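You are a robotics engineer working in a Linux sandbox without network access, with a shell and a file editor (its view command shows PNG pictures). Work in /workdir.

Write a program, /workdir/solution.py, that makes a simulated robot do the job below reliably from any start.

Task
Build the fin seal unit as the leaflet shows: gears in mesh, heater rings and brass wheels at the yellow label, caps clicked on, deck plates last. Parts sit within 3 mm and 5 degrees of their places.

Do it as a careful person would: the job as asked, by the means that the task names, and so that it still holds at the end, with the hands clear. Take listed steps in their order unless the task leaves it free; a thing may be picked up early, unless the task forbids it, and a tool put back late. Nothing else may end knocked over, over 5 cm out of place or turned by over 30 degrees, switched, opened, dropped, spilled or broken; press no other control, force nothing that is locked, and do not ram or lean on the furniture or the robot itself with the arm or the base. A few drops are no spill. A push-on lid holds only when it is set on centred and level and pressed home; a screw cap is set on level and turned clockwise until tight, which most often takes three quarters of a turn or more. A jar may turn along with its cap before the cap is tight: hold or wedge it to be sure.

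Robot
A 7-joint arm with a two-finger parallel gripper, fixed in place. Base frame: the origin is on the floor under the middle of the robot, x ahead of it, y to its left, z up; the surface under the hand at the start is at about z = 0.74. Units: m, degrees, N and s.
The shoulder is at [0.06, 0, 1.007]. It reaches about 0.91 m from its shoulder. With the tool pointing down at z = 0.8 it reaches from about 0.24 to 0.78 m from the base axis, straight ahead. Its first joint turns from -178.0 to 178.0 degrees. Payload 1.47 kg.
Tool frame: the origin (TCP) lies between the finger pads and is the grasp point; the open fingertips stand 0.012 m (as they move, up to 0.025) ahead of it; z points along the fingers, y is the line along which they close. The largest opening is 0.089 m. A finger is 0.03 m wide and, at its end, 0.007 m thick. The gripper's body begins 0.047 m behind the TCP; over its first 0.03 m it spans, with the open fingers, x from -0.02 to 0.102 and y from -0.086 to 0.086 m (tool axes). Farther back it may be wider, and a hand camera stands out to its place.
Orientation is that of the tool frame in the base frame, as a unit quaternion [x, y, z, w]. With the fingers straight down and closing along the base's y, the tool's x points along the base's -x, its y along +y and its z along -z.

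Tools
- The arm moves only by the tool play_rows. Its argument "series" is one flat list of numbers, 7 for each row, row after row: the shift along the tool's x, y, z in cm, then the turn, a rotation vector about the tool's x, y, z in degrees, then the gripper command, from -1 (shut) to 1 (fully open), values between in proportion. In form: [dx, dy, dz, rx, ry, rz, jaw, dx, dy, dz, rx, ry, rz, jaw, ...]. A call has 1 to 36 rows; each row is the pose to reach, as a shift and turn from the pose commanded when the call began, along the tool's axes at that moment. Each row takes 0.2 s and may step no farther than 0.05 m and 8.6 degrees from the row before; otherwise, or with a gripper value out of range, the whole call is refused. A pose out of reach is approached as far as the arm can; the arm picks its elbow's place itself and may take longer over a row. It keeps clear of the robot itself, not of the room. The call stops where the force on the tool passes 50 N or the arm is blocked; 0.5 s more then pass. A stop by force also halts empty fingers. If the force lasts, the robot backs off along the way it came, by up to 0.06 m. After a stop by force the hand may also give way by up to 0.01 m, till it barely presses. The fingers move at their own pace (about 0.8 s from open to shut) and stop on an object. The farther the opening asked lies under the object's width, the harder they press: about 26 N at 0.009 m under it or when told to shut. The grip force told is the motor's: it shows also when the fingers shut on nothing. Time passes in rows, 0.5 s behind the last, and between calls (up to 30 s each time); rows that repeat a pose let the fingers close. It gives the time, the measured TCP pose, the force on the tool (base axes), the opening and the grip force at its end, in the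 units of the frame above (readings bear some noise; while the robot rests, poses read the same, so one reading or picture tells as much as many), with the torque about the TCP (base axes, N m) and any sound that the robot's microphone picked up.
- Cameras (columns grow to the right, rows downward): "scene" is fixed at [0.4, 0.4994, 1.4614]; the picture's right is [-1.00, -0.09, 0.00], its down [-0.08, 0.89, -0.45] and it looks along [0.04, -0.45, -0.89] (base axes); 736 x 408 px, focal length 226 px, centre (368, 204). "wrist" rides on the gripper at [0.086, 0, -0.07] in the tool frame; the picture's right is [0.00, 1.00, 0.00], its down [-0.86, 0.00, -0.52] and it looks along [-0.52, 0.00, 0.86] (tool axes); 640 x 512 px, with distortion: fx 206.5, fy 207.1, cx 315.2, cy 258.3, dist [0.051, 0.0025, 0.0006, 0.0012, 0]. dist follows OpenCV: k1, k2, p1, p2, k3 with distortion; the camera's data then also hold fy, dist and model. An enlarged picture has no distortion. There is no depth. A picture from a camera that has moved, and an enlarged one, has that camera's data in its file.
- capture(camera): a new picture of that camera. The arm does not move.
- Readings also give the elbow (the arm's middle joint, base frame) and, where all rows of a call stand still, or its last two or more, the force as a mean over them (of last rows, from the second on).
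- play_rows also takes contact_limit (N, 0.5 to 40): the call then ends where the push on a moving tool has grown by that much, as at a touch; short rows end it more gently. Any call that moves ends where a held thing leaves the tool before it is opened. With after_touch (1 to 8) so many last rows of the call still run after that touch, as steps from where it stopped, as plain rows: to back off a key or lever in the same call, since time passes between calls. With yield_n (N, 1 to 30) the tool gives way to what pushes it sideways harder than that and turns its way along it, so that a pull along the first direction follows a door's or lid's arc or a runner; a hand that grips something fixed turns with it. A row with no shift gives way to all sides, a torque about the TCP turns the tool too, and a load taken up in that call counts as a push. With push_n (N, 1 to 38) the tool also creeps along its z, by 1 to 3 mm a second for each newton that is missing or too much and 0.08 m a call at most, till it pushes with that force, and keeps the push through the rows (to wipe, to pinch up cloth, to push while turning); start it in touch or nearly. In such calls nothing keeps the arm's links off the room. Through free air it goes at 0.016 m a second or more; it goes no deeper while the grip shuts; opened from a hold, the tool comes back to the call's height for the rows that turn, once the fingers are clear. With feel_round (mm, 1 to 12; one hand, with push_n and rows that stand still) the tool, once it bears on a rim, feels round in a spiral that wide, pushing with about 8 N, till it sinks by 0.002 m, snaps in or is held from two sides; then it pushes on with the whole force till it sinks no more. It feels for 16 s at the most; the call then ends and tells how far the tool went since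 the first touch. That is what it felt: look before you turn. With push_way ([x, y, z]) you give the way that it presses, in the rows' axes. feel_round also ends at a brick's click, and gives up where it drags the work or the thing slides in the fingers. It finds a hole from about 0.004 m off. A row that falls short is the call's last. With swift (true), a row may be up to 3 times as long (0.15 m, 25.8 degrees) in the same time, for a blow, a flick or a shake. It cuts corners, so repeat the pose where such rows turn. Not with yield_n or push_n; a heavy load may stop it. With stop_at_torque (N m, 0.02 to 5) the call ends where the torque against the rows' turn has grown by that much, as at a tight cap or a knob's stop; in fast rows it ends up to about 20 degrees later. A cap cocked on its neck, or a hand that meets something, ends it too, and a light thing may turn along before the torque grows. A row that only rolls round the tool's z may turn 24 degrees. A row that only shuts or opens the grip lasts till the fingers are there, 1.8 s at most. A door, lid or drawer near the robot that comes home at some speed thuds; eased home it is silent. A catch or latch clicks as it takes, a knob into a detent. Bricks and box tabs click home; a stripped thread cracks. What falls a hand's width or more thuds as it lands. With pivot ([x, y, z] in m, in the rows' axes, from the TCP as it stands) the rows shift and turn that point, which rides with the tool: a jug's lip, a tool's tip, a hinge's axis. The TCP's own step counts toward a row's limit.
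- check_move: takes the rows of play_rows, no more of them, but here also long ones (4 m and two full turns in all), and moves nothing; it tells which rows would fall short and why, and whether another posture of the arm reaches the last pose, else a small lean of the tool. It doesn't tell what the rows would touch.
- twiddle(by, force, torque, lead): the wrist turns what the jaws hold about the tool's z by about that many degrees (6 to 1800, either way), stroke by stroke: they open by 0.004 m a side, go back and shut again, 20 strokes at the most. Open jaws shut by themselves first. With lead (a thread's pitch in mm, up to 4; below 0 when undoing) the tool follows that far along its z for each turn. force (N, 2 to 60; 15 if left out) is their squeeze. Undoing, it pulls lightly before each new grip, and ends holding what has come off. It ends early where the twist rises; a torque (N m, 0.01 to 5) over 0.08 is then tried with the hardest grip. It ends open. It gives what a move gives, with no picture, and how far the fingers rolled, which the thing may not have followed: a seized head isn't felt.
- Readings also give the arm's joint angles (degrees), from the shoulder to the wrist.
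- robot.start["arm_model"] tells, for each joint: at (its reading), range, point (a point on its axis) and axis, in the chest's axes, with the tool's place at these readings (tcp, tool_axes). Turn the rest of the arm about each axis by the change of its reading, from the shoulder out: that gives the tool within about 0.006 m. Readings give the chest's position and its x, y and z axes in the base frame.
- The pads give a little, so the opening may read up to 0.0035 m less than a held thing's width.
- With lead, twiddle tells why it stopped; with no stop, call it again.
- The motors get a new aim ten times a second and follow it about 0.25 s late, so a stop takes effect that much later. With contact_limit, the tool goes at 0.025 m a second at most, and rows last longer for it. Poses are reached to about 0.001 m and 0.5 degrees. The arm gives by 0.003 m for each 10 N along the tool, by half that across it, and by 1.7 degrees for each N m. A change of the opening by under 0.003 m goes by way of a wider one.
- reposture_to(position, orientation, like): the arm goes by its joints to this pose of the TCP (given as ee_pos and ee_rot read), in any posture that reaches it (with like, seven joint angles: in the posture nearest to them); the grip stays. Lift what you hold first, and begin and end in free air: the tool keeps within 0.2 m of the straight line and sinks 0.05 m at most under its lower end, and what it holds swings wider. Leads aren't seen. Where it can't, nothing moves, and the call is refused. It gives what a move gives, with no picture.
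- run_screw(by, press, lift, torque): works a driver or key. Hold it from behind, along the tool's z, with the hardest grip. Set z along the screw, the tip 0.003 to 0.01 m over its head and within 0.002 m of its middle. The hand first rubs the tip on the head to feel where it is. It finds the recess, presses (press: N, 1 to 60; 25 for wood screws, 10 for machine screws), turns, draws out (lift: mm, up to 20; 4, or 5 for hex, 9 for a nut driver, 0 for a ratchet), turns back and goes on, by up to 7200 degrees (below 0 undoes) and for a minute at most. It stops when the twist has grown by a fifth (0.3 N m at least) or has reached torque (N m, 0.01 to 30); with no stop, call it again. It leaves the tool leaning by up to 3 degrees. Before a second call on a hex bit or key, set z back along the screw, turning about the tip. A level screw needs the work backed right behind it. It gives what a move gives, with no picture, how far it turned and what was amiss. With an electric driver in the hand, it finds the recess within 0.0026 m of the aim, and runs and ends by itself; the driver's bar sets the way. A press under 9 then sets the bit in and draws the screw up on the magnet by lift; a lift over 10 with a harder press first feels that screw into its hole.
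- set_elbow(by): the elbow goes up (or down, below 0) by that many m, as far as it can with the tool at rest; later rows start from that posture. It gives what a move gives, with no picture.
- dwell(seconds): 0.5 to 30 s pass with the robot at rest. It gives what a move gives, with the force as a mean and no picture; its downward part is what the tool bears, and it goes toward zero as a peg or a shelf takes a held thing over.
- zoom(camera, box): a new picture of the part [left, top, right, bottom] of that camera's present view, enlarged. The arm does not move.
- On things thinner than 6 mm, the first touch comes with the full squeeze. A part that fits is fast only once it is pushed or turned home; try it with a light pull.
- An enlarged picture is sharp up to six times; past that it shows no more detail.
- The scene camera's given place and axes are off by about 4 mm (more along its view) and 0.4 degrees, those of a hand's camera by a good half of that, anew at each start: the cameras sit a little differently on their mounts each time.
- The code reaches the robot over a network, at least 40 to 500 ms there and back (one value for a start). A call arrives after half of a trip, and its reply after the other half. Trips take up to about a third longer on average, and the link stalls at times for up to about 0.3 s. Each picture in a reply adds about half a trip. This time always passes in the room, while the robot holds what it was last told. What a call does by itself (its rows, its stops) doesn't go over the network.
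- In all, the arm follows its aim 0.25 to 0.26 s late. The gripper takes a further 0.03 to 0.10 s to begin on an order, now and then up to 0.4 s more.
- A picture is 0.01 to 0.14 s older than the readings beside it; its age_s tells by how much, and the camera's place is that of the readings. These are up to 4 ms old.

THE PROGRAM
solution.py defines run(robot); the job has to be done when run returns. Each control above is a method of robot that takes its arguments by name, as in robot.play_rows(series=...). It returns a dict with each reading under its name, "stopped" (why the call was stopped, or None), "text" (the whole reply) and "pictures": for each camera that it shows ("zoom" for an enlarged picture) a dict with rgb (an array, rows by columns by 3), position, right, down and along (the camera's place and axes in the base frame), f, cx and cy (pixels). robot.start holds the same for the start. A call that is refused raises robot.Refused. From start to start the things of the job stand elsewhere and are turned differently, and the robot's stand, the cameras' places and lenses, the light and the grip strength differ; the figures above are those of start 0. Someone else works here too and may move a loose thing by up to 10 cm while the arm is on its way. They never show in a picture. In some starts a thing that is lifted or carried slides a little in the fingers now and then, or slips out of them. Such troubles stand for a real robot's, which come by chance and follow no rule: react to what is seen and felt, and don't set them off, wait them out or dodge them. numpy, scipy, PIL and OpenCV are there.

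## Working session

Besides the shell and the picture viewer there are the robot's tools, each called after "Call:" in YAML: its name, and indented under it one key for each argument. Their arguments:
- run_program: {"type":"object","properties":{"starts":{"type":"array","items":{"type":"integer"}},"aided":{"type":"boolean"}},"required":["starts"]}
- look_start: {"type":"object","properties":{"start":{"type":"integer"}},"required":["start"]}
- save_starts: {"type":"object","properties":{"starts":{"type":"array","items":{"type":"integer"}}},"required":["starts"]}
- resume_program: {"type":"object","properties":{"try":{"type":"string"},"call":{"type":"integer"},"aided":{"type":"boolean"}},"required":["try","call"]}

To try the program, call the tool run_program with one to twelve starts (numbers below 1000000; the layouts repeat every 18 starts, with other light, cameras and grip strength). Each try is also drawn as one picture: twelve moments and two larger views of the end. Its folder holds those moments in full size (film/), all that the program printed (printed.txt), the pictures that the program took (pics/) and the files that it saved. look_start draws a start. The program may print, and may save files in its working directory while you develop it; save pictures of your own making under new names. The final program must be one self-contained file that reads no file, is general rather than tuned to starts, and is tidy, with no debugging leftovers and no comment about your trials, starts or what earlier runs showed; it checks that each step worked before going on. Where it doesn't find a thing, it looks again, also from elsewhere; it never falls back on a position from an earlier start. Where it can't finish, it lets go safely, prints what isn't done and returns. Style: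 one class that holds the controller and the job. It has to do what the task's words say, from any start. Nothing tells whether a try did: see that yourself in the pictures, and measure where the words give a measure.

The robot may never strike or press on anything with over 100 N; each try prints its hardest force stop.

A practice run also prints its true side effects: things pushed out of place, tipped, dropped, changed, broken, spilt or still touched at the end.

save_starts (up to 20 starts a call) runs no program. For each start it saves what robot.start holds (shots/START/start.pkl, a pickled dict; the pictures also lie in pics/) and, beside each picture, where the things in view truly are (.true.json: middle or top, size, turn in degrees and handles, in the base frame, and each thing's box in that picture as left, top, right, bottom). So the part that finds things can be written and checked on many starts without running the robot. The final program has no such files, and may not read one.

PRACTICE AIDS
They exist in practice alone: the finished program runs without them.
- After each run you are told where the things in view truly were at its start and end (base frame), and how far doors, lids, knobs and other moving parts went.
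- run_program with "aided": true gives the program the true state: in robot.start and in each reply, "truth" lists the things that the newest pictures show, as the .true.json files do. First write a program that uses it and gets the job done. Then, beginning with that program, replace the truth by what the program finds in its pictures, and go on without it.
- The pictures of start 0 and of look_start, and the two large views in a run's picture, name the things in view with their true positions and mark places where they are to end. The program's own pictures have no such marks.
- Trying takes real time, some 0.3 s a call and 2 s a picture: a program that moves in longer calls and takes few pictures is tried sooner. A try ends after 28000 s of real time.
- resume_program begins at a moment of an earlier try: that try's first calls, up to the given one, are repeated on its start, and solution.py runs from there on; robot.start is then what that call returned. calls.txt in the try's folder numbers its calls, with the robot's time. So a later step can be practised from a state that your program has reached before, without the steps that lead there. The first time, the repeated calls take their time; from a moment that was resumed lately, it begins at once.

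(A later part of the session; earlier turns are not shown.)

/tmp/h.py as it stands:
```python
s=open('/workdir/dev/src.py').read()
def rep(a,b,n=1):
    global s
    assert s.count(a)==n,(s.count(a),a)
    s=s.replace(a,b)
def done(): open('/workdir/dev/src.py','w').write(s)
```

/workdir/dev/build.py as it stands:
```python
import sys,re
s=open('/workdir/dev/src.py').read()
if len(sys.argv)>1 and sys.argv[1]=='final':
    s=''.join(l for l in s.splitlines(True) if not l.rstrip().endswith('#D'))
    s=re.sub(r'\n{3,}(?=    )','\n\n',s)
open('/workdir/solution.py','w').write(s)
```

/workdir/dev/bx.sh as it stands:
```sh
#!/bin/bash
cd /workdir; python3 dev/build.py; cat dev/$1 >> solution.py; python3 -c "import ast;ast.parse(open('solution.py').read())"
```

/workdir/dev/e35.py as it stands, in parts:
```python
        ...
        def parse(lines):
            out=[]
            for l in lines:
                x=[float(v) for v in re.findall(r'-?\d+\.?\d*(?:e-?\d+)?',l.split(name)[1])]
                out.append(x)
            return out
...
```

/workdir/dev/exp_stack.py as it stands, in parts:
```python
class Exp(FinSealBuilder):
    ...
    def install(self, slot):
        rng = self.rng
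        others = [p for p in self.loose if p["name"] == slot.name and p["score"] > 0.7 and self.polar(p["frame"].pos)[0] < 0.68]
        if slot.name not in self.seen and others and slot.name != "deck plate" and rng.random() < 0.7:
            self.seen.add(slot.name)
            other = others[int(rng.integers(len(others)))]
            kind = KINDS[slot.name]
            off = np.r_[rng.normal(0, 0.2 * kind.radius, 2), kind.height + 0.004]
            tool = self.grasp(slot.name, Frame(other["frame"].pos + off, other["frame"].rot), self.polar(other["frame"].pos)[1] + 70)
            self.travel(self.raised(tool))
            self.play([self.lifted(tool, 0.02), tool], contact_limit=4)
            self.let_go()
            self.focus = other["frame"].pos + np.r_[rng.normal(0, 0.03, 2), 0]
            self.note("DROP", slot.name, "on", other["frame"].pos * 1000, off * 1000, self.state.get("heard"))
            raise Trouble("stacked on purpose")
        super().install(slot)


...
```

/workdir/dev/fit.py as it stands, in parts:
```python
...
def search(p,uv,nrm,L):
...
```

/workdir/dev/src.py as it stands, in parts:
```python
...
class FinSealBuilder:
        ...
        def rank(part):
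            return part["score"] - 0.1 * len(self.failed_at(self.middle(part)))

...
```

```bash
cd /workdir && grep -n -E "TROUBLE|lying|suspects|==|DROP|measured|sight|pinch|put down" runs/027_start1035/log.txt | sed -n 1,75p | cut -c1-210
```

```text
12:[56s p11] == Slot(name='steel gear', xy=(0.045, -0.025), z=0.017, turn=0) 0
16:[79s p12] sight [('steel', 0.99, 542, 145), ('steel', 0.89, 641, 146), ('steel', 0.7, 639, 247), ('heate', 0.4, 494, 204), ('heate', 0.4, 495, 204), ('space', 0.98, 494, 204), ('brass', 0.41, 472, 51)]
18:[84s p13] measured steel gear 0.929 [540.87 145.45 739.12] 0.249 moved [-1.29  0.4   0.  ]
20:[104s p13] DROP steel gear on [640.61 253.03 739.12] [ 0.16  0.39 23.  ] None
21:[104s p13] TROUBLE stacked on purpose
22:[104s p13] == Slot(name='steel gear', xy=(0.045, -0.025), z=0.017, turn=0) 1
23:[118s p17] lying steel gear 0.91524005 0.906 0.34 [638.65 253.77 766.84] lean 0.948 True sunk 0.0
24:[118s p17] lying steel gear 0.8663131 0.877 0.35 [512.86 261.42 748.43] lean 1.724 False sunk 0.0
25:[118s p17] lying steel gear 0.85886866 0.873 0.36 [646.04 144.94 748.35] lean 0.862 False sunk 0.0
26:[118s p17] lying steel gear 0.5208073 0.118 0.178 [425.51 114.13 762.18] lean 70.704 True sunk 0.0
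36:[174s p29] suspects [[   0.36  436.   -399.8   750.12]
50:[245s p47] suspects [[   0.46  440.   -443.8   750.12]
54:[290s p55] lying steel gear 0.36062884 -0.07 0.238 [445.69 -19.95 831.93] lean 111.918 True sunk 0.0
55:[290s p55] lying steel gear 0.30721557 -0.016 0.195 [ 408.74 -126.53  757.7 ] lean 109.513 True sunk 0.0
59:[304s p56] sight [('steel', 1.0, 515, 265), ('heate', 0.41, 501, 202), ('space', 0.99, 501, 202), ('space', 0.97, 477, 351), ('space', 0.97, 477, 353), ('cap', 0.97, 623, 329)]
61:[308s p57] measured steel gear 0.947 [516.5  265.58 739.12] 13.824 moved [1.06 0.15 0.  ]
72:[330s p60] == Slot(name='steel gear', xy=(0.045, 0.025), z=0.017, turn=9) 0
80:[358s p70] suspects [[   0.38  432.   -455.8   750.12]
84:[385s p74] lying steel gear 0.40078562 -0.016 0.29 [410.64 -79.31 764.7 ] lean 105.077 True sunk 0.0
85:[385s p74] lying steel gear 0.3323866 0.014 0.191 [404.41 -57.39 758.77] lean 105.649 True sunk 0.0
86:[385s p74] lying steel gear 0.30541813 -0.007 0.235 [443.36 -89.53 819.38] lean 67.316 True sunk 0.0
87:[413s p78] lying steel gear 0.41084236 0.057 0.2 [ 409.89 -219.91  757.59] lean 109.986 True sunk 0.0
88:[413s p78] lying steel gear 0.34424272 -0.055 0.225 [455.78 -58.13 820.92] lean 111.249 True sunk 0.0
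89:[413s p78] lying steel gear 0.32196024 -0.015 0.192 [ 408.49 -173.18  757.78] lean 110.004 True sunk 0.0
97:[457s p88] suspects [[   0.48  440.   -403.8   750.12]
103:[489s p92] lying steel gear 0.4098007 0.061 0.239 [ 409.97 -154.03  759.84] lean 108.269 True sunk 0.0
104:[489s p92] lying steel gear 0.34157714 -0.003 0.219 [ 409.42 -118.08  758.26] lean 107.744 True sunk 0.0
105:[489s p92] lying steel gear 0.31852636 -0.067 0.236 [441.87  -2.28 831.17] lean 113.173 True sunk 0.0
106:[518s p96] lying steel gear 0.31758845 -0.049 0.226 [ 413.42 -370.98  760.42] lean 88.531 True sunk 0.0
109:[542s p100] lying steel gear 0.41028988 0.025 0.171 [409.57 144.02 757.49] lean 111.045 True sunk 0.0
110:[542s p100] lying steel gear 0.33688712 -0.031 0.175 [407.58 210.06 757.91] lean 110.97 True sunk 0.0
114:[556s p101] sight [('steel', 0.99, 643, 144), ('steel', 0.68, 636, 246)]
116:[561s p102] measured steel gear 0.969 [642.58 144.46 739.12] 6.509 moved [-0.33  0.5   0.  ]
129:[587s p105] == Slot(name='steel gear', xy=(-0.045, -0.025), z=0.017, turn=0) 0
138:[620s p116] suspects [[  0.52 436.   -83.8  750.12]
141:[649s p120] lying steel gear 0.3075294 -0.06 0.228 [444.06  -7.11 832.89] lean 111.862 True sunk 0.0
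151:[699s p134] suspects [[   0.47  440.   -439.8   750.12]
155:[744s p142] lying steel gear 0.36008832 -0.067 0.228 [443.78 -44.17 830.68] lean 74.871 True sunk 0.0
156:[744s p142] lying steel gear 0.31080756 -0.02 0.195 [ 408.27 -129.81  757.79] lean 109.121 True sunk 0.0
160:[760s p143] sight [('steel', 0.72, 643, 249), ('cap', 0.86, 625, 327), ('cap', 0.99, 727, 338)]
162:[765s p144] measured steel gear 0.464 [642.84 251.6  739.12] 14.069 moved [-0.54  2.34  0.  ]
163:[765s p144] TROUBLE the steel gear does not lie as it was seen
164:[765s p144] == Slot(name='steel gear', xy=(-0.045, -0.025), z=0.017, turn=0) 1
165:[781s p148] lying steel gear 0.9156611 0.91 0.366 [639.65 252.14 767.11] lean 0.462 True sunk 0.0
175:[822s p160] suspects [[  0.63 432.    40.2  750.12]
177:[851s p164] lying steel gear 0.38911808 0.046 0.27 [406.01 -30.22 758.5 ] lean 104.878 True sunk 0.0
178:[851s p164] lying steel gear 0.33208534 0.017 0.264 [404.05  40.95 758.4 ] lean 105.449 True sunk 0.0
179:[875s p168] lying steel gear 0.39849547 -0.004 0.161 [408.07 205.23 759.48] lean 111.162 True sunk 0.0
180:[875s p168] lying steel gear 0.33617947 -0.035 0.169 [406.1  248.56 761.47] lean 111.404 True sunk 0.0
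188:[902s p174] suspects [[   0.47  444.   -415.8   750.12]
194:[933s p178] lying steel gear 0.40951326 0.044 0.162 [ 455.11 -139.82  837.18] lean 105.093 True sunk 0.0
195:[933s p178] lying steel gear 0.3061152 0.01 0.229 [ 408.59 -119.85  760.59] lean 107.314 True sunk 0.0
196:[933s p178] lying steel gear 0.30459133 -0.064 0.244 [443.7    1.82 835.03] lean 115.011 True sunk 0.0
197:[962s p182] lying steel gear 0.44379783 0.066 0.239 [407.77 106.34 760.29] lean 109.742 True sunk 0.0
198:[962s p182] lying steel gear 0.40902597 0.054 0.214 [411.18  20.54 757.7 ] lean 109.872 True sunk 0.0
199:[962s p182] lying steel gear 0.37330797 0.026 0.234 [407.09 165.   757.83] lean 109.239 True sunk 0.0
200:[990s p186] lying steel gear 0.52368855 0.081 0.166 [408.3  171.45 758.76] lean 112.113 True sunk 0.0
201:[990s p186] lying steel gear 0.47743148 0.073 0.178 [407.06 231.4  757.66] lean 111.933 True sunk 0.0
202:[990s p186] lying steel gear 0.3710323 0.002 0.174 [390.31 282.12 776.79] lean 111.107 True sunk 0.0
203:[990s p186] lying steel gear 0.35627416 -0.017 0.164 [395.81 328.16 759.1 ] lean 110.635 True sunk 0.0
207:[1014s p187] sight [('steel', 0.82, 638, 255), ('cap', 0.99, 622, 324), ('cap', 0.99, 726, 338)]
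209:[1019s p188] measured steel gear 0.381 [640.2  249.9  739.12] 14.23 moved [ 2.68 -5.42  0.  ]
210:[1019s p188] TROUBLE the steel gear does not lie as it was seen
211:[1019s p188] == Slot(name='steel gear', xy=(-0.045, -0.025), z=0.017, turn=0) 2
212:[1034s p192] lying steel gear 0.917755 0.91 0.35 [640.26 252.57 767.39] lean 0.231 True sunk 0.0
213:[1034s p192] lying steel gear 0.3016609 0.101 0.152 [481.11 101.95 800.78] lean 43.383 True sunk 0.0
224:[1081s p203] suspects [[   0.54  436.   -135.8   750.12]
228:[1110s p207] lying steel gear 0.30043072 -0.034 0.231 [445.26 -58.54 838.8 ] lean 76.325 True sunk 0.0
229:[1128s p211] lying steel gear 0.30268863 -0.041 0.298 [442.92 -35.27 814.12] lean 71.454 True sunk 0.0
239:[1163s p221] suspects [[   0.54  432.   -387.8   750.12]
243:[1191s p225] lying steel gear 0.35247922 -0.012 0.181 [ 414.92 -420.88  760.65] lean 90.036 True sunk 0.0
244:[1191s p225] lying steel gear 0.30824792 -0.079 0.195 [ 414.56 -357.71  759.73] lean 90.148 True sunk 0.0
245:[1216s p229] lying steel gear 0.55092716 0.183 0.207 [408.49 102.94 758.12] lean 110.77 True sunk 0.0
246:[1216s p229] lying steel gear 0.5259887 0.145 0.2 [410.32  47.64 757.45] lean 110.777 True sunk 0.0
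247:[1216s p229] lying steel gear 0.5237014 0.144 0.229 [407.06 157.25 758.02] lean 110.871 True sunk 0.0
```

```bash
cd /workdir && grep -n -E "TROUBLE|lying|suspects|==|DROP|measured|pinch|put down" runs/027_start1034/log.txt | sed -n 1,85p | cut -c1-170
```

```text
13:[58s p12] == Slot(name='steel gear', xy=(0.045, -0.025), z=0.017, turn=0) 0
19:[88s p14] measured steel gear 0.942 [452.4  129.96 739.14] 8.202 moved [-1.47  0.34  0.  ]
21:[106s p14] DROP steel gear on [653.82 162.8  739.14] [ 2.87  2.33 23.  ] None
22:[106s p14] TROUBLE stacked on purpose
23:[106s p14] == Slot(name='steel gear', xy=(0.045, -0.025), z=0.017, turn=0) 1
26:[124s p18] lying steel gear 0.9287326 0.903 0.498 [656.92 166.07 767.58] lean 3.551 True sunk 0.0
27:[124s p18] lying steel gear 0.86757034 0.898 0.465 [573.22 147.29 748.94] lean 3.417 False sunk 0.0
31:[153s p23] lying steel gear 0.3130638 0.126 0.085 [653.64 159.81 792.19] lean 143.106 True sunk 0.0
40:[178s p30] suspects [[   0.53  380.1  -356.    750.14]
42:[206s p34] lying steel gear 0.40030032 0.012 0.333 [ 366.03 -359.49  759.71] lean 89.685 True sunk 0.0
43:[206s p34] lying steel gear 0.3579256 0.027 0.295 [ 365.48 -418.17  759.7 ] lean 89.946 True sunk 0.0
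44:[206s p34] lying steel gear 0.3270231 -0.087 0.331 [ 366.13 -286.41  759.85] lean 89.448 True sunk 0.0
47:[239s p38] lying steel gear 0.31284916 -0.029 0.178 [395.9   28.47 833.12] lean 72.567 True sunk 0.0
48:[239s p38] lying steel gear 0.30741528 0.024 0.175 [ 389.95 -105.56  814.79] lean 72.767 True sunk 0.0
56:[267s p44] suspects [[  0.37 384.1  -56.   750.14]
60:[302s p48] lying steel gear 0.41275012 0.068 0.312 [366.   313.05 759.8 ] lean 89.496 True sunk 0.0
61:[302s p48] lying steel gear 0.4094332 0.068 0.292 [366.   244.81 759.87] lean 89.928 True sunk 0.0
64:[331s p52] lying steel gear 0.31769907 -0.053 0.331 [391.96 -95.03 806.78] lean 67.381 True sunk 0.0
70:[345s p54] measured steel gear 0.964 [473.21 335.17 739.14] 15.332 moved [ 1.02 -0.46  0.  ]
81:[365s p57] == Slot(name='steel gear', xy=(0.045, 0.025), z=0.017, turn=9) 0
82:[379s p61] lying steel gear 0.33133698 -0.005 0.133 [615.45 150.65 831.15] lean 90.218 True sunk 0.0
91:[400s p68] suspects [[   0.39  384.1  -140.    750.14]
93:[429s p72] lying steel gear 0.30543062 0.013 0.188 [ 388.1  -110.95  811.57] lean 67.913 True sunk 0.0
102:[468s p83] suspects [[  0.49 380.1   28.   750.14]
108:[506s p87] lying steel gear 0.40422177 -0.025 0.223 [374.18 165.72 767.1 ] lean 68.083 True sunk 0.0
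109:[506s p87] lying steel gear 0.39929572 0.001 0.173 [364.52 111.   760.79] lean 94.838 True sunk 0.0
110:[506s p87] lying steel gear 0.35055318 -0.01 0.185 [356.41 246.95 759.73] lean 111.678 True sunk 0.0
111:[532s p91] lying steel gear 0.41319162 0.034 0.337 [366.22 284.96 759.94] lean 89.33 True sunk 0.0
112:[532s p91] lying steel gear 0.3955653 0.027 0.337 [366.27 340.38 759.72] lean 89.56 True sunk 0.0
113:[532s p91] lying steel gear 0.38798442 -0.057 0.317 [366.26 247.42 759.94] lean 89.086 True sunk 0.0
114:[561s p95] lying steel gear 0.4001982 0.048 0.235 [360.12 101.27 758.05] lean 107.168 True sunk 0.0
115:[561s p95] lying steel gear 0.395136 0.045 0.238 [359.94   8.69 758.37] lean 107.158 True sunk 0.0
116:[561s p95] lying steel gear 0.3871914 0.039 0.235 [359.94 -48.42 758.09] lean 107.873 True sunk 0.0
117:[561s p95] lying steel gear 0.35530394 0.004 0.227 [359.52  59.29 759.53] lean 106.73 True sunk 0.0
125:[594s p97] measured steel gear 0.965 [573.66 147.45 739.14] 5.055 moved [0.6  0.14 0.  ]
136:[613s p100] == Slot(name='steel gear', xy=(-0.045, -0.025), z=0.017, turn=0) 0
137:[627s p104] lying steel gear 0.3170934 0.132 0.076 [647.94 157.37 801.5 ] lean 39.054 True sunk 0.0
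146:[650s p111] suspects [[   0.53  380.1  -356.    750.14]
148:[678s p115] lying steel gear 0.39715183 -0.005 0.34 [ 366.33 -359.22  769.5 ] lean 89.668 True sunk 0.0
149:[678s p115] lying steel gear 0.3557506 0.038 0.3 [ 365.57 -426.34  759.81] lean 90.303 True sunk 0.0
150:[678s p115] lying steel gear 0.30906746 -0.096 0.339 [ 366.53 -291.85  768.37] lean 89.52 True sunk 0.0
153:[711s p119] lying steel gear 0.3150553 0.01 0.183 [400.83  64.89 838.4 ] lean 70.502 True sunk 0.0
154:[711s p119] lying steel gear 0.30720502 0.013 0.179 [391.04 -94.09 819.01] lean 72.395 True sunk 0.0
162:[738s p125] suspects [[  0.37 384.1  -60.   750.14]
166:[770s p129] lying steel gear 0.4088939 0.04 0.334 [366.16 310.51 767.06] lean 89.44 True sunk 0.0
167:[770s p129] lying steel gear 0.4032072 0.055 0.297 [365.98 238.42 759.85] lean 89.652 True sunk 0.0
170:[799s p133] lying steel gear 0.31463307 -0.088 0.372 [395.72 -99.15 795.43] lean 67.249 True sunk 0.0
171:[799s p133] lying steel gear 0.30375856 -0.002 0.372 [390.9  -29.59 834.79] lean 67.425 True sunk 0.0
177:[819s p135] measured steel gear 0.404 [653.53 161.47 739.14] 1.62 moved [-3.83  0.75  0.  ]
178:[819s p135] TROUBLE the steel gear does not lie as it was seen
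179:[819s p135] == Slot(name='steel gear', xy=(-0.045, -0.025), z=0.017, turn=0) 1
180:[835s p139] lying steel gear 0.92484957 0.911 0.525 [656.67 166.06 768.19] lean 0.38 True sunk 0.0
184:[858s p144] lying steel gear 0.32227683 0.155 0.442 [656.8  166.01 768.6 ] lean 1.01 True sunk 0.0
193:[883s p151] suspects [[   0.36  376.1  -588.    750.14]
197:[912s p155] lying steel gear 0.39619884 0.046 0.22 [357.46 -60.83 761.34] lean 109.481 True sunk 0.0
198:[912s p155] lying steel gear 0.38686046 0.049 0.212 [ 358.48 -156.3   757.73] lean 110.009 True sunk 0.0
199:[912s p155] lying steel gear 0.33553636 -0.023 0.216 [357.12 -27.42 761.81] lean 109.954 True sunk 0.0
200:[912s p155] lying steel gear 0.33206993 0.016 0.203 [ 358.47 -105.67  757.79] lean 109.83 True sunk 0.0
203:[949s p159] lying steel gear 0.48641333 0.125 0.278 [ 365.51 -419.25  759.8 ] lean 90.17 True sunk 0.0
204:[949s p159] lying steel gear 0.40721136 0.031 0.334 [ 366.26 -279.28  759.84] lean 89.717 True sunk 0.0
205:[949s p159] lying steel gear 0.4012013 0.013 0.33 [ 366.04 -352.24  759.8 ] lean 89.661 True sunk 0.0
206:[980s p163] lying steel gear 0.51441324 0.081 0.194 [ 359.92 -520.91  759.31] lean 97.639 True sunk 0.0
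207:[980s p163] lying steel gear 0.50038165 0.078 0.155 [ 366.66 -571.58  761.87] lean 69.182 True sunk 0.0
208:[980s p163] lying steel gear 0.46901178 0.052 0.171 [ 355.22 -633.23  759.82] lean 112.377 True sunk 0.0
209:[980s p163] lying steel gear 0.3255424 0.018 0.159 [ 347.34 -674.44  758.88] lean 105.595 True sunk 0.0
218:[1016s p170] suspects [[   0.51  376.1  -424.    750.14]
223:[1044s p174] lying steel gear 0.516765 0.144 0.219 [ 363.22 -441.15  759.62] lean 93.137 True sunk 0.0
224:[1044s p174] lying steel gear 0.46936083 0.097 0.207 [ 363.1  -494.42  759.73] lean 93.407 True sunk 0.0
225:[1044s p174] lying steel gear 0.4210553 0.049 0.23 [ 363.27 -393.15  759.55] lean 93.265 True sunk 0.0
226:[1044s p174] lying steel gear 0.3790787 -0.024 0.209 [ 363.38 -353.2   759.68] lean 93.472 True sunk 0.0
227:[1079s p178] lying steel gear 0.3882953 -0.007 0.292 [359.56 -65.61 759.01] lean 106.622 True sunk 0.0
228:[1079s p178] lying steel gear 0.38644615 -0.056 0.288 [ 358.38 -106.27  761.96] lean 106.383 True sunk 0.0
229:[1079s p178] lying steel gear 0.33183026 -0.023 0.255 [353.76  17.01 758.54] lean 105.064 True sunk 0.0
230:[1079s p178] lying steel gear 0.31292266 0.002 0.186 [399.18  61.   837.34] lean 71.403 True sunk 0.0
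231:[1114s p182] lying steel gear 0.40042126 0.017 0.195 [ 356.62 -111.35  759.39] lean 111.316 True sunk 0.0
232:[1114s p182] lying steel gear 0.37869102 0.01 0.205 [ 356.02 -222.84  760.43] lean 111.144 True sunk 0.0
233:[1114s p182] lying steel gear 0.32629064 0.011 0.18 [ 341.85 -171.43  778.08] lean 110.169 True sunk 0.0
239:[1140s p184] measured steel gear 0.428 [653.37 162.21 739.14] 1.485 moved [ 0.1  -4.38  0.  ]
240:[1140s p184] TROUBLE the steel gear does not lie as it was seen
241:[1140s p184] == Slot(name='steel gear', xy=(-0.045, -0.025), z=0.017, turn=0) 2
242:[1157s p188] lying steel gear 0.9229962 0.911 0.512 [656.86 166.01 768.02] lean 0.242 True sunk 0.0
246:[1179s p193] lying steel gear 0.3077178 0.149 0.133 [656.23 161.69 775.98] lean 16.626 True sunk 0.0
255:[1200s p200] suspects []
265:[1238s p208] suspects [[   0.37  380.1  -576.    750.14]
272:[1275s p212] lying steel gear 0.39465407 0.03 0.21 [359.76  -0.54 758.06] lean 108.155 True sunk 0.0
```

```bash
cd /workdir && cat > /tmp/q.py <<'EOF'
import glob,re,numpy as np
rows=[]
for f in sorted(glob.glob('runs/02[2-7]*/log.txt')):
    for l in open(f):
        m=re.search(r'lying (.+?) ([\d.]+) (-?[\d.]+) (-?[\d.]+) \[\s*(-?[\d.]+)\s+(-?[\d.]+)\s+(-?[\d.]+)\s*\] lean ([\d.]+) (\w+)',l)
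        if m:
            n=m.group(1); v,c,o,x,y,z,le=map(float,m.groups()[1:8])
            rows.append((f[5:18],l.split(']')[0],n,v,c,o,x,y,z,le,m.group(9)))
print(len(rows))
s=np.array([0.6*r[4]+r[5] for r in rows])
print(np.histogram(s,np.arange(0,1.5,0.1))[0])
for r,t in zip(rows,s):
    if 0.55<t<0.85 and r[-1]=='True' and r[8]>757: print(round(t,2),*r)
EOF
python3 /tmp/q.py | head -90
```

```text
958
[  8 166 263  95  13  42  35  44  71 110  63  37  11   0]
0.61 022_start1019 [894s p140 green wheel 0.31925315 0.114 0.543 630.46 -96.78 777.68 39.617 True
0.62 022_start1019 [916s p145 green wheel 0.37475333 0.142 0.539 630.29 -97.3 776.76 40.204 True
0.68 022_start1019 [970s p151 green wheel 0.5760293 0.417 0.428 608.29 -107.02 780.26 89.909 True
0.58 022_start1019 [1158s p173 cap 0.6350712 0.361 0.363 653.57 -196.27 763.73 3.288 True
0.57 022_start1019 [1183s p178 cap 0.6374634 0.385 0.336 653.43 -196.59 763.36 4.088 True
0.65 022_start1023 [592s p79 spacer 0.6212561 0.258 0.499 560.5 71.96 763.89 5.245 True
0.68 022_start1023 [613s p84 spacer 0.6438627 0.264 0.522 560.32 72.11 763.47 2.072 True
0.83 022_start1023 [966s p132 brass wheel 0.6792792 0.403 0.587 636.74 -110.04 821.88 12.714 True
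0.8 022_start1023 [1079s p145 green wheel 0.45881334 0.455 0.527 572.61 -167.71 759.21 33.23 True
0.81 022_start1023 [1658s p221 cap 0.8441111 0.61 0.446 595.51 -41.2 766.67 86.849 True
0.76 022_start1023 [1679s p226 cap 0.8589902 0.567 0.423 595.63 -40.91 766.68 86.317 True
0.59 022_start1025 [817s p120 cap 0.6539236 0.373 0.364 662.01 -175.57 764.17 1.256 True
0.72 022_start1025 [845s p125 cap 0.8031422 0.496 0.426 662.21 -175.58 763.46 1.325 True
0.71 022_start1025 [888s p129 cap 0.72073525 0.447 0.446 661.91 -175.57 763.45 1.657 True
0.73 022_start1025 [910s p134 cap 0.8084386 0.504 0.432 661.92 -175.62 762.55 0.444 True
0.71 022_start1025 [966s p138 cap 0.722293 0.449 0.443 661.9 -175.68 762.49 1.709 True
0.74 022_start1025 [1019s p148 cap 0.7898685 0.503 0.442 661.95 -175.76 762.87 0.551 True
0.74 022_start1025 [1072s p152 cap 0.72498304 0.454 0.464 661.8 -175.46 763.38 1.684 True
0.73 022_start1025 [1211s p175 cap 0.79465604 0.499 0.433 661.96 -175.71 763.05 0.92 True
0.74 022_start1025 [1262s p179 cap 0.7361889 0.466 0.461 662.01 -175.51 762.8 1.017 True
0.75 022_start1025 [1284s p184 cap 0.80306655 0.509 0.449 662.15 -175.53 762.66 1.372 True
0.74 022_start1025 [1340s p188 cap 0.719387 0.442 0.479 662.0 -175.56 763.49 1.224 True
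0.75 022_start1025 [1362s p193 cap 0.79502475 0.498 0.45 662.17 -176.0 762.63 1.324 True
0.75 022_start1025 [1419s p197 cap 0.71787727 0.457 0.472 661.84 -175.5 762.13 2.625 True
0.75 022_start1025 [1440s p202 cap 0.79490983 0.501 0.453 661.81 -175.74 762.54 1.304 True
0.71 022_start1026 [141s p18 steel gear 0.64693046 0.394 0.478 587.66 207.95 829.16 1.655 True
0.73 022_start1026 [172s p23 steel gear 0.68787146 0.411 0.48 588.02 207.72 829.32 0.139 True
0.84 022_start1026 [353s p45 steel gear 0.8281848 0.676 0.431 516.26 112.12 760.61 28.469 True
0.79 022_start1026 [604s p72 idler 0.7659941 0.741 0.343 604.93 184.29 771.97 130.725 True
0.8 022_start1026 [642s p77 idler 0.8129622 0.678 0.391 604.91 184.55 770.65 132.918 True
0.68 023_start79/l [682s p107 cap 0.4548238 0.073 0.635 431.08 508.64 809.81 1.748 True
0.81 023_start80/l [702s p106 spacer 0.5539137 0.26 0.653 633.08 45.9 764.17 3.77 True
0.74 023_start80/l [725s p111 spacer 0.5944033 0.277 0.574 632.77 46.5 763.57 1.673 True
0.78 023_start80/l [1180s p178 cap 0.60433125 0.213 0.649 622.17 9.41 809.82 2.044 True
0.67 023_start83/l [204s p34 steel gear 0.6896242 0.502 0.373 628.04 -46.69 772.62 138.314 True
0.73 025_start1029 [249s p33 steel gear 0.7259252 0.486 0.44 587.71 291.59 770.76 150.14 True
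0.83 025_start1029 [272s p38 steel gear 0.7854475 0.527 0.517 587.85 291.41 770.92 151.523 True
0.79 025_start1029 [1504s p185 cap 0.5964704 0.377 0.568 604.72 269.12 808.95 179.284 True
0.8 025_start1029 [1734s p210 cap 0.6440176 0.447 0.53 627.62 299.13 809.6 4.319 True
0.77 025_start1029 [1761s p215 cap 0.48975384 0.361 0.553 627.58 298.9 808.83 0.43 True
0.81 025_start1031 [129s p18 steel gear 0.7489402 0.646 0.421 495.98 391.96 766.21 1.418 True
0.74 025_start1031 [371s p46 steel gear 0.7393749 0.532 0.419 488.08 493.98 769.95 151.372 True
0.76 025_start1031 [396s p51 steel gear 0.77322495 0.5 0.463 488.11 493.95 770.16 153.104 True
0.68 025_start1031 [870s p94 idler 0.68093675 0.583 0.329 77.02 577.77 761.79 89.598 True
0.57 025_start1032 [613s p86 spacer 0.53043914 0.186 0.463 641.55 75.03 763.54 5.832 True
0.63 025_start1032 [704s p102 spacer 0.55806375 0.232 0.494 641.33 74.02 763.76 2.738 True
0.62 025_start1032 [723s p106 spacer 0.5708061 0.243 0.479 641.35 74.24 763.3 2.263 True
0.83 025_start1033 [538s p67 heater ring 0.64681435 0.363 0.611 528.3 431.69 769.6 19.232 True
0.83 025_start1033 [566s p72 heater ring 0.7247099 0.412 0.582 528.61 431.96 768.66 18.271 True
0.58 025_start1033 [965s p128 spacer 0.4769735 0.138 0.493 428.47 472.62 769.85 65.094 True
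0.58 025_start1033 [1491s p220 spacer 0.47317484 0.135 0.499 428.42 472.54 770.17 65.613 True
0.6 025_start1033 [1565s p234 spacer 0.4697451 0.137 0.517 428.46 472.53 769.98 66.457 True
0.6 025_start1033 [1584s p238 spacer 0.51839083 0.16 0.5 427.92 472.36 769.54 69.265 True
0.57 025_start1033 [1900s p300 spacer 0.46724772 0.128 0.491 428.5 472.53 770.15 64.81 True
0.6 025_start1033 [2350s p382 spacer 0.4724974 0.147 0.511 428.57 472.65 770.13 65.898 True
0.59 025_start1033 [2373s p386 spacer 0.5129031 0.159 0.495 428.05 472.31 769.75 68.906 True
0.58 025_start1033 [2505s p410 spacer 0.46671748 0.131 0.498 428.44 472.43 770.14 65.954 True
0.67 026_start111/ [530s p74 heater ring 0.32372144 -0.023 0.686 735.28 -208.72 760.03 1.425 True
0.67 026_start111/ [596s p85 heater ring 0.30933598 -0.021 0.682 735.24 -208.73 760.29 1.262 True
0.64 026_start111/ [660s p95 heater ring 0.33743986 -0.021 0.651 735.13 -208.74 759.85 1.303 True
0.66 026_start111/ [856s p125 heater ring 0.3067161 -0.021 0.677 735.3 -208.67 760.27 2.187 True
0.62 026_start111/ [886s p129 heater ring 0.32858264 -0.022 0.636 735.24 -208.73 760.11 0.908 True
0.68 026_start111/ [1047s p155 heater ring 0.3105996 -0.02 0.688 735.21 -208.93 760.39 4.467 True
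0.64 026_start111/ [1075s p159 heater ring 0.34252053 -0.022 0.65 735.21 -208.77 760.07 1.178 True
0.67 026_start111/ [1203s p179 heater ring 0.30071393 -0.022 0.684 735.36 -208.72 760.53 1.502 True
0.62 026_start111/ [1308s p194 heater ring 0.3422084 -0.022 0.632 735.05 -208.58 759.84 1.289 True
0.68 026_start111/ [1430s p214 heater ring 0.3170583 -0.023 0.693 735.34 -208.57 760.35 1.384 True
0.68 026_start111/ [1497s p225 heater ring 0.3122186 -0.02 0.691 735.01 -208.81 760.36 2.562 True
0.65 026_start111/ [1525s p229 heater ring 0.32297543 -0.021 0.661 735.27 -208.72 759.96 1.723 True
0.67 027_start1034 [2507s p401 green wheel 0.31633896 -0.014 0.682 463.94 -267.16 759.05 0.384 True
0.56 027_start1034 [2822s p449 cap 0.3038843 -0.019 0.574 674.88 -219.87 759.58 3.139 True
0.55 027_start1034 [2854s p453 cap 0.36703 -0.024 0.567 674.77 -219.77 759.39 0.434 True
0.83 027_start1035 [1289s p237 steel gear 0.95237005 0.902 0.284 641.02 252.39 767.51 3.033 True
0.84 027_start1035 [1799s p329 steel gear 0.95301455 0.891 0.305 639.2 251.78 767.05 1.712 True
0.83 027_start1035 [2067s p378 steel gear 0.9537061 0.899 0.288 639.69 251.25 766.36 1.73 True
0.83 027_start1035 [2273s p424 steel gear 0.95120466 0.899 0.294 641.27 252.36 768.02 1.43 True
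0.84 027_start1035 [2520s p473 steel gear 0.9532212 0.897 0.298 639.72 251.02 766.15 3.656 True
0.58 027_start1036 [833s p123 spacer 0.3301771 -0.03 0.594 500.34 250.66 760.84 1.404 True
```

```bash
cd /workdir && cat /tmp/h.py - > /tmp/p41.py <<'EOF'
rep('''            beyond_doubt = outline > 0.55 and colour > 0.4
''','''            beyond_doubt = outline + 0.6 * colour > 0.7
''')
done()
EOF
python3 /tmp/p41.py; grep -n -E "TROUBLE|DROP|pinch|put down|nudge|map \[|sight|hold" runs/027_start1034/log.txt | awk -F'[][s]' '$2>1250' | cut -c1-190 | grep -v -E "map|sight|hold" | head -40; echo; grep -n -E "TROUBLE|DROP|pinch|put down|nudge|lying|posture.*refused" runs/027_start1036/log.txt | cut -c1-190 | head -60
```

```text
286:[1380s p224] TROUBLE the steel gear is not where it was seen
342:[1704s p275] TROUBLE the steel gear is not where it was seen
382:[1937s p317] pinch 2837 29.552 room 3.5 width 0.054 turn 41.002 x,y up [ 0.   -0.24] miss, gap [10.41  0.  ]
386:[1976s p318] put down [552.28 171.48 744.81] lean 10.406 gap 0.039 left [ 0.28 -0.09  0.75] [-6.7, 27.6, 24.0, 122.5, -6.4, 26.1, -49.0]
408:[2040s p332] pinch 1086 8.708 room 3.5 width 0.022 turn -4.628 x,y up [0. 0.] miss, gap [0. 0.]
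415:[2079s p333] put down [544.95 187.73 738.75] lean 0.0 gap 0.0 left [ 0.13 -0.35 -0.4 ] [31.0, 25.1, -10.0, 118.6, 6.9, 37.0, -0.4]
456:[2166s p346] DROP heater ring on [ 485.69 -466.76  739.14] [ 3.37 -4.68 18.  ] None
457:[2166s p346] TROUBLE stacked on purpose
464:[2206s p355] pinch 1245 25.62 room 3.5 width 0.035 turn -7.372 x,y up [0.   1.52] miss, gap [4.77 0.54]
470:[2241s p356] put down [ 463.72 -547.03  740.64] lean 1.616 gap 0.735 left [-0.05 -0.33  0.32] [-46.8, 54.7, -10.6, 69.2, 10.3, 57.1, 2.3]
529:[2354s p374] put down [653.94 331.14 738.75] lean 0.073 gap 0.0 left [ 0.11 -0.21 -0.4 ] [39.4, 47.9, -8.9, 84.8, -16.1, 37.0, 67.0]
588:[2471s p392] DROP green wheel on [ 458.9  -269.94  739.14] [ 4.28  0.58 17.  ] None
589:[2471s p392] TROUBLE stacked on purpose
595:[2507s p401] pinch 1462 28.719 room 3.5 width 0.049 turn -126.154 x,y up [ 0.   -0.21] miss, gap [7.27 0.32]
599:[2551s p402] put down [468.64 158.62 740.48] lean 0.29 gap 0.883 left [-0.88 -0.46  0.29] [14.9, 16.8, 6.8, 134.4, -4.3, 29.0, 130.0]
638:[2619s p413] TROUBLE the green wheel sits badly in the fingers
641:[2628s p413] put down [552.18 169.61 740.62] lean 1.527 gap 0.0 left [-0.13  0.05  0.86] [9.1, 25.4, 10.2, 121.8, -12.6, 29.0, 32.3]
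669:[2701s p426] put down [647.92 343.61 739.34] lean 0.234 gap 0.0 left [0.94 0.3  0.19] [4.7, 51.8, 28.6, 85.1, -8.2, 36.2, -52.8]
678:[2731s p429] DROP cap on [ 676.11 -224.9   739.14] [-1.28  4.99 17.5 ] None
679:[2731s p429] TROUBLE stacked on purpose
699:[2854s p453] pinch 1195 27.251 room 3.5 width 0.022 turn -37.145 x,y up [ 0.   -0.33] miss, gap [8.89 1.27]
705:[2897s p454] put down [ 602.92 -255.09  740.41] lean 1.396 gap 0.219 left [0.2  1.12 0.79] [-30.6, 38.5, 6.9, 97.6, -6.3, 44.1, 41.7]
734:[2954s p461] put down [ 652.2  -335.63  738.85] lean 0.045 gap 0.0 left [ 1.07  0.48 -0.3 ] [-23.3, 47.7, -3.6, 84.2, -22.1, 38.3, 70.5]
812:[3086s p483] pinch 408 -0.826 room 2.568 width 0.012 turn -85.671 x,y up [10.  0.] miss, gap [0. 0.]
817:[3145s p484] put down [511.18 246.5  739.37] lean 0.267 gap 0.0 left [-0.44  0.76  0.15] [28.1, 28.0, 4.2, 112.4, -17.9, 41.9, 107.0]

21:[105s p14] DROP steel gear on [416.02 195.45 738.78] [ 5.15  9.1  23.  ] None
22:[105s p14] TROUBLE stacked on purpose
24:[118s p18] lying steel gear 0.93873405 0.927 0.324 [423.29 223.16 759.42] lean 28.866 True sunk 0.0
25:[118s p18] lying steel gear 0.6686462 0.5 0.25 [416.17 196.3  749.24] lean 3.629 False sunk 0.0
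26:[118s p18] lying steel gear 0.4908943 0.108 0.172 [322.45 306.42 761.17] lean 74.322 True sunk 0.0
27:[118s p18] lying steel gear 0.4523566 0.149 0.17 [316.81 240.93 759.81] lean 88.139 True sunk 0.0
40:[208s p34] lying steel gear 0.958687 0.917 0.415 [423.7  223.53 760.42] lean 28.881 True sunk 0.0
41:[208s p34] lying steel gear 0.7227186 0.529 0.305 [416.06 196.32 749.06] lean 0.479 False sunk 0.0
54:[264s p45] lying steel gear 0.9594738 0.923 0.424 [423.58 223.58 759.54] lean 28.738 True sunk 0.0
55:[264s p45] lying steel gear 0.7256284 0.546 0.315 [415.96 196.28 748.57] lean 0.452 False sunk 0.0
56:[264s p45] lying steel gear 0.37469876 0.059 0.139 [319.85 264.19 760.87] lean 80.055 True sunk 0.0
57:[292s p49] lying steel gear 0.9568958 0.906 0.385 [423.68 223.35 760.25] lean 28.766 True sunk 0.0
58:[292s p49] lying steel gear 0.6876429 0.454 0.307 [416.33 196.12 749.12] lean 0.567 False sunk 0.0
59:[292s p49] pinch 1852 27.0 room 3.5 width 0.054 turn 51.941 x,y up [-20.   0.] miss, gap [8.77 0.  ]
64:[331s p50] put down [554.85 461.12 743.52] lean 8.766 gap 0.0 left [-1.39 -1.55  0.69] [34.0, 55.3, 13.6, 69.0, -13.3, 57.2, -45.9]
190:[627s p91] DROP heater ring on [ 384.82 -422.27  738.78] [ 4.29  0.6  18.  ] None
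191:[627s p91] TROUBLE stacked on purpose
193:[640s p95] lying heater ring 0.79953146 0.708 0.691 [ 387.13 -423.45  760.16] lean 7.192 True sunk 0.0
195:[666s p100] lying heater ring 0.8227941 0.686 0.634 [ 387.3  -423.86  759.68] lean 4.795 True sunk 0.0
196:[666s p100] pinch 1436 25.976 room 3.5 width 0.035 turn 8.932 x,y up [0. 0.] miss, gap [4.8 0. ]
201:[700s p101] put down [ 439.15 -490.05  740.37] lean 4.795 gap 0.0 left [0.57 0.07 0.15] [-40.3, 43.0, -14.9, 91.2, 13.7, 47.7, -17.4]
243:[791s p114] DROP spacer on [500.43 245.04 738.78] [ 1.44  3.54 18.  ] None
244:[791s p114] TROUBLE stacked on purpose
246:[805s p118] lying spacer 0.89400566 0.632 0.565 [500.88 247.14 759.2 ] lean 25.625 True sunk 0.0
247:[805s p118] lying spacer 0.33265778 0.033 0.195 [324.89 429.49 750.74] lean 63.951 True sunk 0.0
249:[833s p123] lying spacer 0.9070952 0.496 0.586 [500.37 250.49 761.  ] lean 2.786 True sunk 0.0
250:[833s p123] lying spacer 0.3301771 -0.03 0.594 [500.34 250.66 760.84] lean 1.404 True sunk 0.0
251:[833s p123] pinch 1517 25.882 room 3.5 width 0.022 turn 58.662 x,y up [0. 0.] miss, gap [5.7  0.49]
256:[870s p124] put down [454.59 308.1  740.91] lean 2.781 gap 0.941 left [-0.    1.54  0.66] [22.9, 24.6, 14.3, 122.2, -10.3, 34.4, -52.0]
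302:[966s p137] DROP brass wheel on [ 457.79 -356.91  738.78] [ 0.4  -5.52 17.  ] None
303:[966s p137] TROUBLE stacked on purpose
305:[979s p141] lying brass wheel 0.9123987 0.918 0.623 [ 457.7  -362.09  759.57] lean 1.424 True sunk 0.0
307:[1002s p146] lying brass wheel 0.956079 0.92 0.668 [ 458.07 -362.32  759.16] lean 0.911 True sunk 0.0
308:[1002s p146] pinch 1476 28.656 room 3.5 width 0.049 turn -53.945 x,y up [ 0.   -0.64] miss, gap [6.89 0.21]
313:[1039s p147] put down [ 466.24 -494.    741.51] lean 5.458 gap 0.0 left [-0.2   0.32  0.37] [-39.8, 49.8, -16.2, 78.7, 19.4, 57.1, 42.6]
359:[1145s p160] DROP green wheel on [ 526.4  -198.02  738.78] [ 0.86  6.37 17.  ] None
360:[1145s p160] TROUBLE stacked on purpose
362:[1159s p164] lying green wheel 0.5922983 0.639 0.697 [ 526.48 -192.24  758.67] lean 1.131 True sunk 0.0
364:[1180s p169] lying green wheel 0.62151587 0.644 0.69 [ 526.68 -192.16  758.84] lean 1.694 True sunk 0.0
365:[1180s p169] pinch 1439 28.635 room 3.5 width 0.049 turn -74.27 x,y up [ 0.   -0.85] miss, gap [8.53 0.  ]
369:[1219s p170] put down [ 483.26 -477.58  741.03] lean 1.368 gap 0.991 left [-0.96  1.11  0.66] [-33.1, 48.2, -19.6, 83.4, 18.8, 51.5, 64.4]
451:[1364s p191] put down [677.86 238.7  738.49] lean 0.248 gap 0.0 left [ 2.69  0.14 -0.3 ] [41.7, 44.4, -18.8, 96.3, -28.0, 27.4, 82.2]
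486:[1462s p203] put down [673.99 248.23 738.66] lean 0.182 gap 0.0 left [ 1.49  2.7  -0.1 ] [24.0, 44.6, 1.6, 89.8, -29.4, 36.7, 75.5]
```

```bash
cd /workdir && cat /tmp/h.py - > /tmp/p42.py <<'EOF'
rep('''            if sum(part["score"] > 0.6 for part in parts) >= needed:
                break
''','''            if (sum(part["score"] > 0.6 for part in parts) >= needed
                    or any(part.get("stray") and rank(part) > 0.65 for part in parts)):
                break
''')
done()
EOF
python3 /tmp/p42.py; sed -i 's/rng.random() < 0.7:/(rng.random() < 0.7 or slot.name == "steel gear"):/' dev/exp_stack.py; dev/bx.sh exp_stack.py
```

```text
(no output)
```

Call:
run_program:
  starts: [1035,1038,1039]
  aided: true

```text
start 1035: the program ran to its end; ended at 1063 s after 505 calls; force stops 0; side effects: none; picture: runs/028_start1035/film.png
truly, at the start (base frame, m): fin seal base middle [0.729, -0.055, 0.783], turned -98.0 degrees; steel gear middle [0.542, 0.146, 0.749], turned 179.0 degrees; plain spacer middle [0.478, 0.352, 0.747], turned 166.0 degrees; green pulling wheel middle [0.483, -0.253, 0.746], turned -129.0 degrees; steel gear middle [0.515, 0.265, 0.749], turned -96.0 degrees; plain spacer middle [0.498, 0.205, 0.747], turned -50.0 degrees; green pulling wheel middle [0.606, -0.277, 0.746], turned -159.0 degrees; steel gear middle [0.644, 0.144, 0.749], turned 59.0 degrees; heater ring middle [0.514, -0.505, 0.747], turned 89.0 degrees; brass sealing wheel middle [0.485, -0.361, 0.746], turned 75.0 degrees; steel gear middle [0.641, 0.251, 0.749], turned -131.0 degrees; heater ring middle [0.664, -0.551, 0.747], turned -155.0 degrees; brass sealing wheel middle [0.608, -0.384, 0.746], turned -144.0 degrees;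 nylon idler gear middle [0.792, 0.164, 0.749], turned 81.0 degrees; deck plate middle [0.483, -0.042, 0.75], turned -83.0 degrees; deck plate middle [0.579, -0.086, 0.75], turned -92.0 degrees
truly, at the end (base frame, m): fin seal base middle [0.729, -0.055, 0.783], turned -98.0 degrees; steel gear middle [0.747, -0.103, 0.766], turned -162.0 degrees; plain spacer middle [0.478, 0.352, 0.747], turned 166.0 degrees; green pulling wheel middle [0.483, -0.253, 0.746], turned -129.0 degrees; steel gear middle [0.698, -0.096, 0.766], turned 153.0 degrees; plain spacer middle [0.478, 0.351, 0.761], turned -49.0 degrees; green pulling wheel middle [0.606, -0.277, 0.746], turned -159.0 degrees; steel gear middle [0.76, -0.015, 0.766], turned 19.0 degrees; heater ring middle [0.747, -0.103, 0.783], turned 77.0 degrees; steel gear middle [0.711, -0.007, 0.766], turned -116.0 degrees; heater ring middle [0.698, -0.096, 0.783], turned -145.0 degrees; brass sealing wheel middle [0.608, -0.384, 0.746], turned -144.0 degrees; nylon idler gear middle [0.754, -0.059, 0.766], turned 82.0 degrees; deck plate middle [0.483, -0.042, 0.75], turned -83.0 degrees; deck plate middle [0.579, -0.086, 0.75], turned -92.0 degrees; shaft cap middle [0.729, 0.335, 0.747], turned -37.0 degrees
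Attempt 1: stacked on purpose.
Attempt 1: the steel gear slipped out of the fingers.
Attempt 1: the idler is not where it was seen.
Attempt 1: stacked on purpose.
Attempt 2: the spacer is not where it was seen.
Attempt 3: the spacer is not where it was seen.
Attempt 4: the spacer is not where it was seen.
Attempt 5: the spacer is not where it was seen.
Attempt 6: the spacer is not where it was seen.
Attempt 7: the spacer is not where it was seen.
Attempt 8: the spacer is not where it was seen.
Attempt 9: the spacer is not where it was seen.
Attempt 10: the spacer is not where it was seen.
Not fitted: spacer, spacer, brass wheel, brass wheel, green wheel, green wheel, cap, cap, cap, cap, deck plate, deck plate

start 1038: the program ran to its end; ended at 1423 s after 794 calls; force stops 0; side effects: none; picture: runs/028_start1038/film.png
truly, at the start (base frame, m): fin seal base middle [0.699, -0.207, 0.783], turned 88.0 degrees; steel gear middle [0.464, 0.052, 0.749], turned -38.0 degrees; plain spacer middle [0.69, 0.171, 0.747], turned -162.0 degrees; green pulling wheel middle [0.432, -0.337, 0.746], turned -16.0 degrees; steel gear middle [0.462, 0.207, 0.749], turned 108.0 degrees; plain spacer middle [0.51, 0.313, 0.747], turned 116.0 degrees; green pulling wheel middle [0.58, -0.35, 0.746], turned -90.0 degrees; steel gear middle [0.693, -0.014, 0.749], turned -157.0 degrees; heater ring middle [0.521, -0.61, 0.747], turned 143.0 degrees; brass sealing wheel middle [0.503, -0.471, 0.746], turned -157.0 degrees; steel gear middle [0.581, 0.09, 0.749], turned -92.0 degrees; heater ring middle [0.573, -0.419, 0.747], turned 72.0 degrees; brass sealing wheel middle [0.507, -0.332, 0.746], turned -82.0 degrees; nylon idler gear middle [0.653,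 0.111, 0.749], turned -103.0 degrees; deck plate middle [0.427, -0.148, 0.75], turned -88.0 degrees; deck plate middle [0.54, -0.157, 0.75], turned -97.0 degrees
truly, at the end (base frame, m): fin seal base middle [0.699, -0.207, 0.783], turned 88.0 degrees; steel gear middle [0.672, -0.251, 0.766], turned 62.0 degrees; green pulling wheel middle [0.672, -0.251, 0.796], turned -36.0 degrees; steel gear middle [0.725, -0.163, 0.766], turned -145.0 degrees; green pulling wheel middle [0.722, -0.253, 0.796], turned -176.0 degrees; brass sealing wheel middle [0.725, -0.163, 0.796], turned 177.0 degrees; steel gear middle [0.675, -0.161, 0.766], turned -136.0 degrees; heater ring middle [0.675, -0.161, 0.783], turned 56.0 degrees; brass sealing wheel middle [0.675, -0.161, 0.796], turned -106.0 degrees; nylon idler gear middle [0.673, -0.206, 0.766], turned -114.0 degrees; deck plate middle [0.726, -0.208, 0.83], turned -92.0 degrees; deck plate middle [0.671, -0.207, 0.83], turned 88.0 degrees
Attempt 1: stacked on purpose.
Attempt 2: the steel gear slipped out of the fingers.
Attempt 3: the steel gear slipped out of the fingers.
Attempt 1: stacked on purpose.
Attempt 1: stacked on purpose.
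Attempt 1: the green wheel slipped out of the fingers.
Attempt 2: the green wheel does not lie as it was seen.
Attempt 1: the green wheel slipped out of the fingers.
Attempt 1: the deck plate slipped out of the fingers.
The fin seal unit is built.

start 1039: the program ran to its end; ended at 1219 s after 708 calls; force stops 0; side effects: none; picture: runs/028_start1039/film.png
truly, at the start (base frame, m): fin seal base middle [0.696, -0.074, 0.783], turned -94.0 degrees; steel gear middle [0.506, 0.173, 0.749], turned 46.0 degrees; plain spacer middle [0.69, 0.217, 0.747], turned 171.0 degrees; green pulling wheel middle [0.505, -0.226, 0.746], turned 109.0 degrees; steel gear middle [0.471, 0.302, 0.749], turned -105.0 degrees; plain spacer middle [0.572, 0.455, 0.747], turned -84.0 degrees; green pulling wheel middle [0.642, -0.282, 0.746], turned -107.0 degrees; steel gear middle [0.62, 0.172, 0.749], turned -93.0 degrees; heater ring middle [0.569, -0.529, 0.747], turned -38.0 degrees; brass sealing wheel middle [0.519, -0.412, 0.746], turned -127.0 degrees; steel gear middle [0.606, 0.299, 0.749], turned 146.0 degrees; heater ring middle [0.684, -0.443, 0.747], turned 162.0 degrees; brass sealing wheel middle [0.61, -0.369, 0.746], turned -68.0 degrees; nylon idler gear middle [0.677, 0.106, 0.749], turned -180.0 degrees; deck plate middle [0.491, -0.011, 0.75], turned -95.0 degrees; deck plate middle [0.576, -0.05, 0.75], turned -90.0 degrees
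truly, at the end (base frame, m): fin seal base middle [0.696, -0.074, 0.783], turned -94.0 degrees; steel gear middle [0.724, -0.031, 0.766], turned 150.0 degrees; green pulling wheel middle [0.724, -0.031, 0.796], turned -161.0 degrees; steel gear middle [0.674, -0.028, 0.766], turned -4.0 degrees; green pulling wheel middle [0.674, -0.027, 0.796], turned 118.0 degrees; steel gear middle [0.718, -0.12, 0.766], turned -156.0 degrees; heater ring middle [0.668, -0.117, 0.783], turned -27.0 degrees; brass sealing wheel middle [0.718, -0.121, 0.796], turned -157.0 degrees; steel gear middle [0.668, -0.117, 0.766], turned 68.0 degrees; heater ring middle [0.718, -0.121, 0.783], turned 161.0 degrees; brass sealing wheel middle [0.668, -0.117, 0.796], turned -112.0 degrees; nylon idler gear middle [0.72, -0.075, 0.766], turned 176.0 degrees; deck plate middle [0.668, -0.072, 0.83], turned 86.0 degrees; deck plate middle [0.724, -0.076, 0.83], turned -94.0 degrees; shaft cap middle [0.723, -0.031, 0.81], turned 5.0 degrees
Attempt 1: stacked on purpose.
Attempt 2: the steel gear does not lie as it was seen.
Attempt 1: stacked on purpose.
Attempt 1: stacked on purpose.
Attempt 1: stacked on purpose.
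The fin seal unit is built.
```

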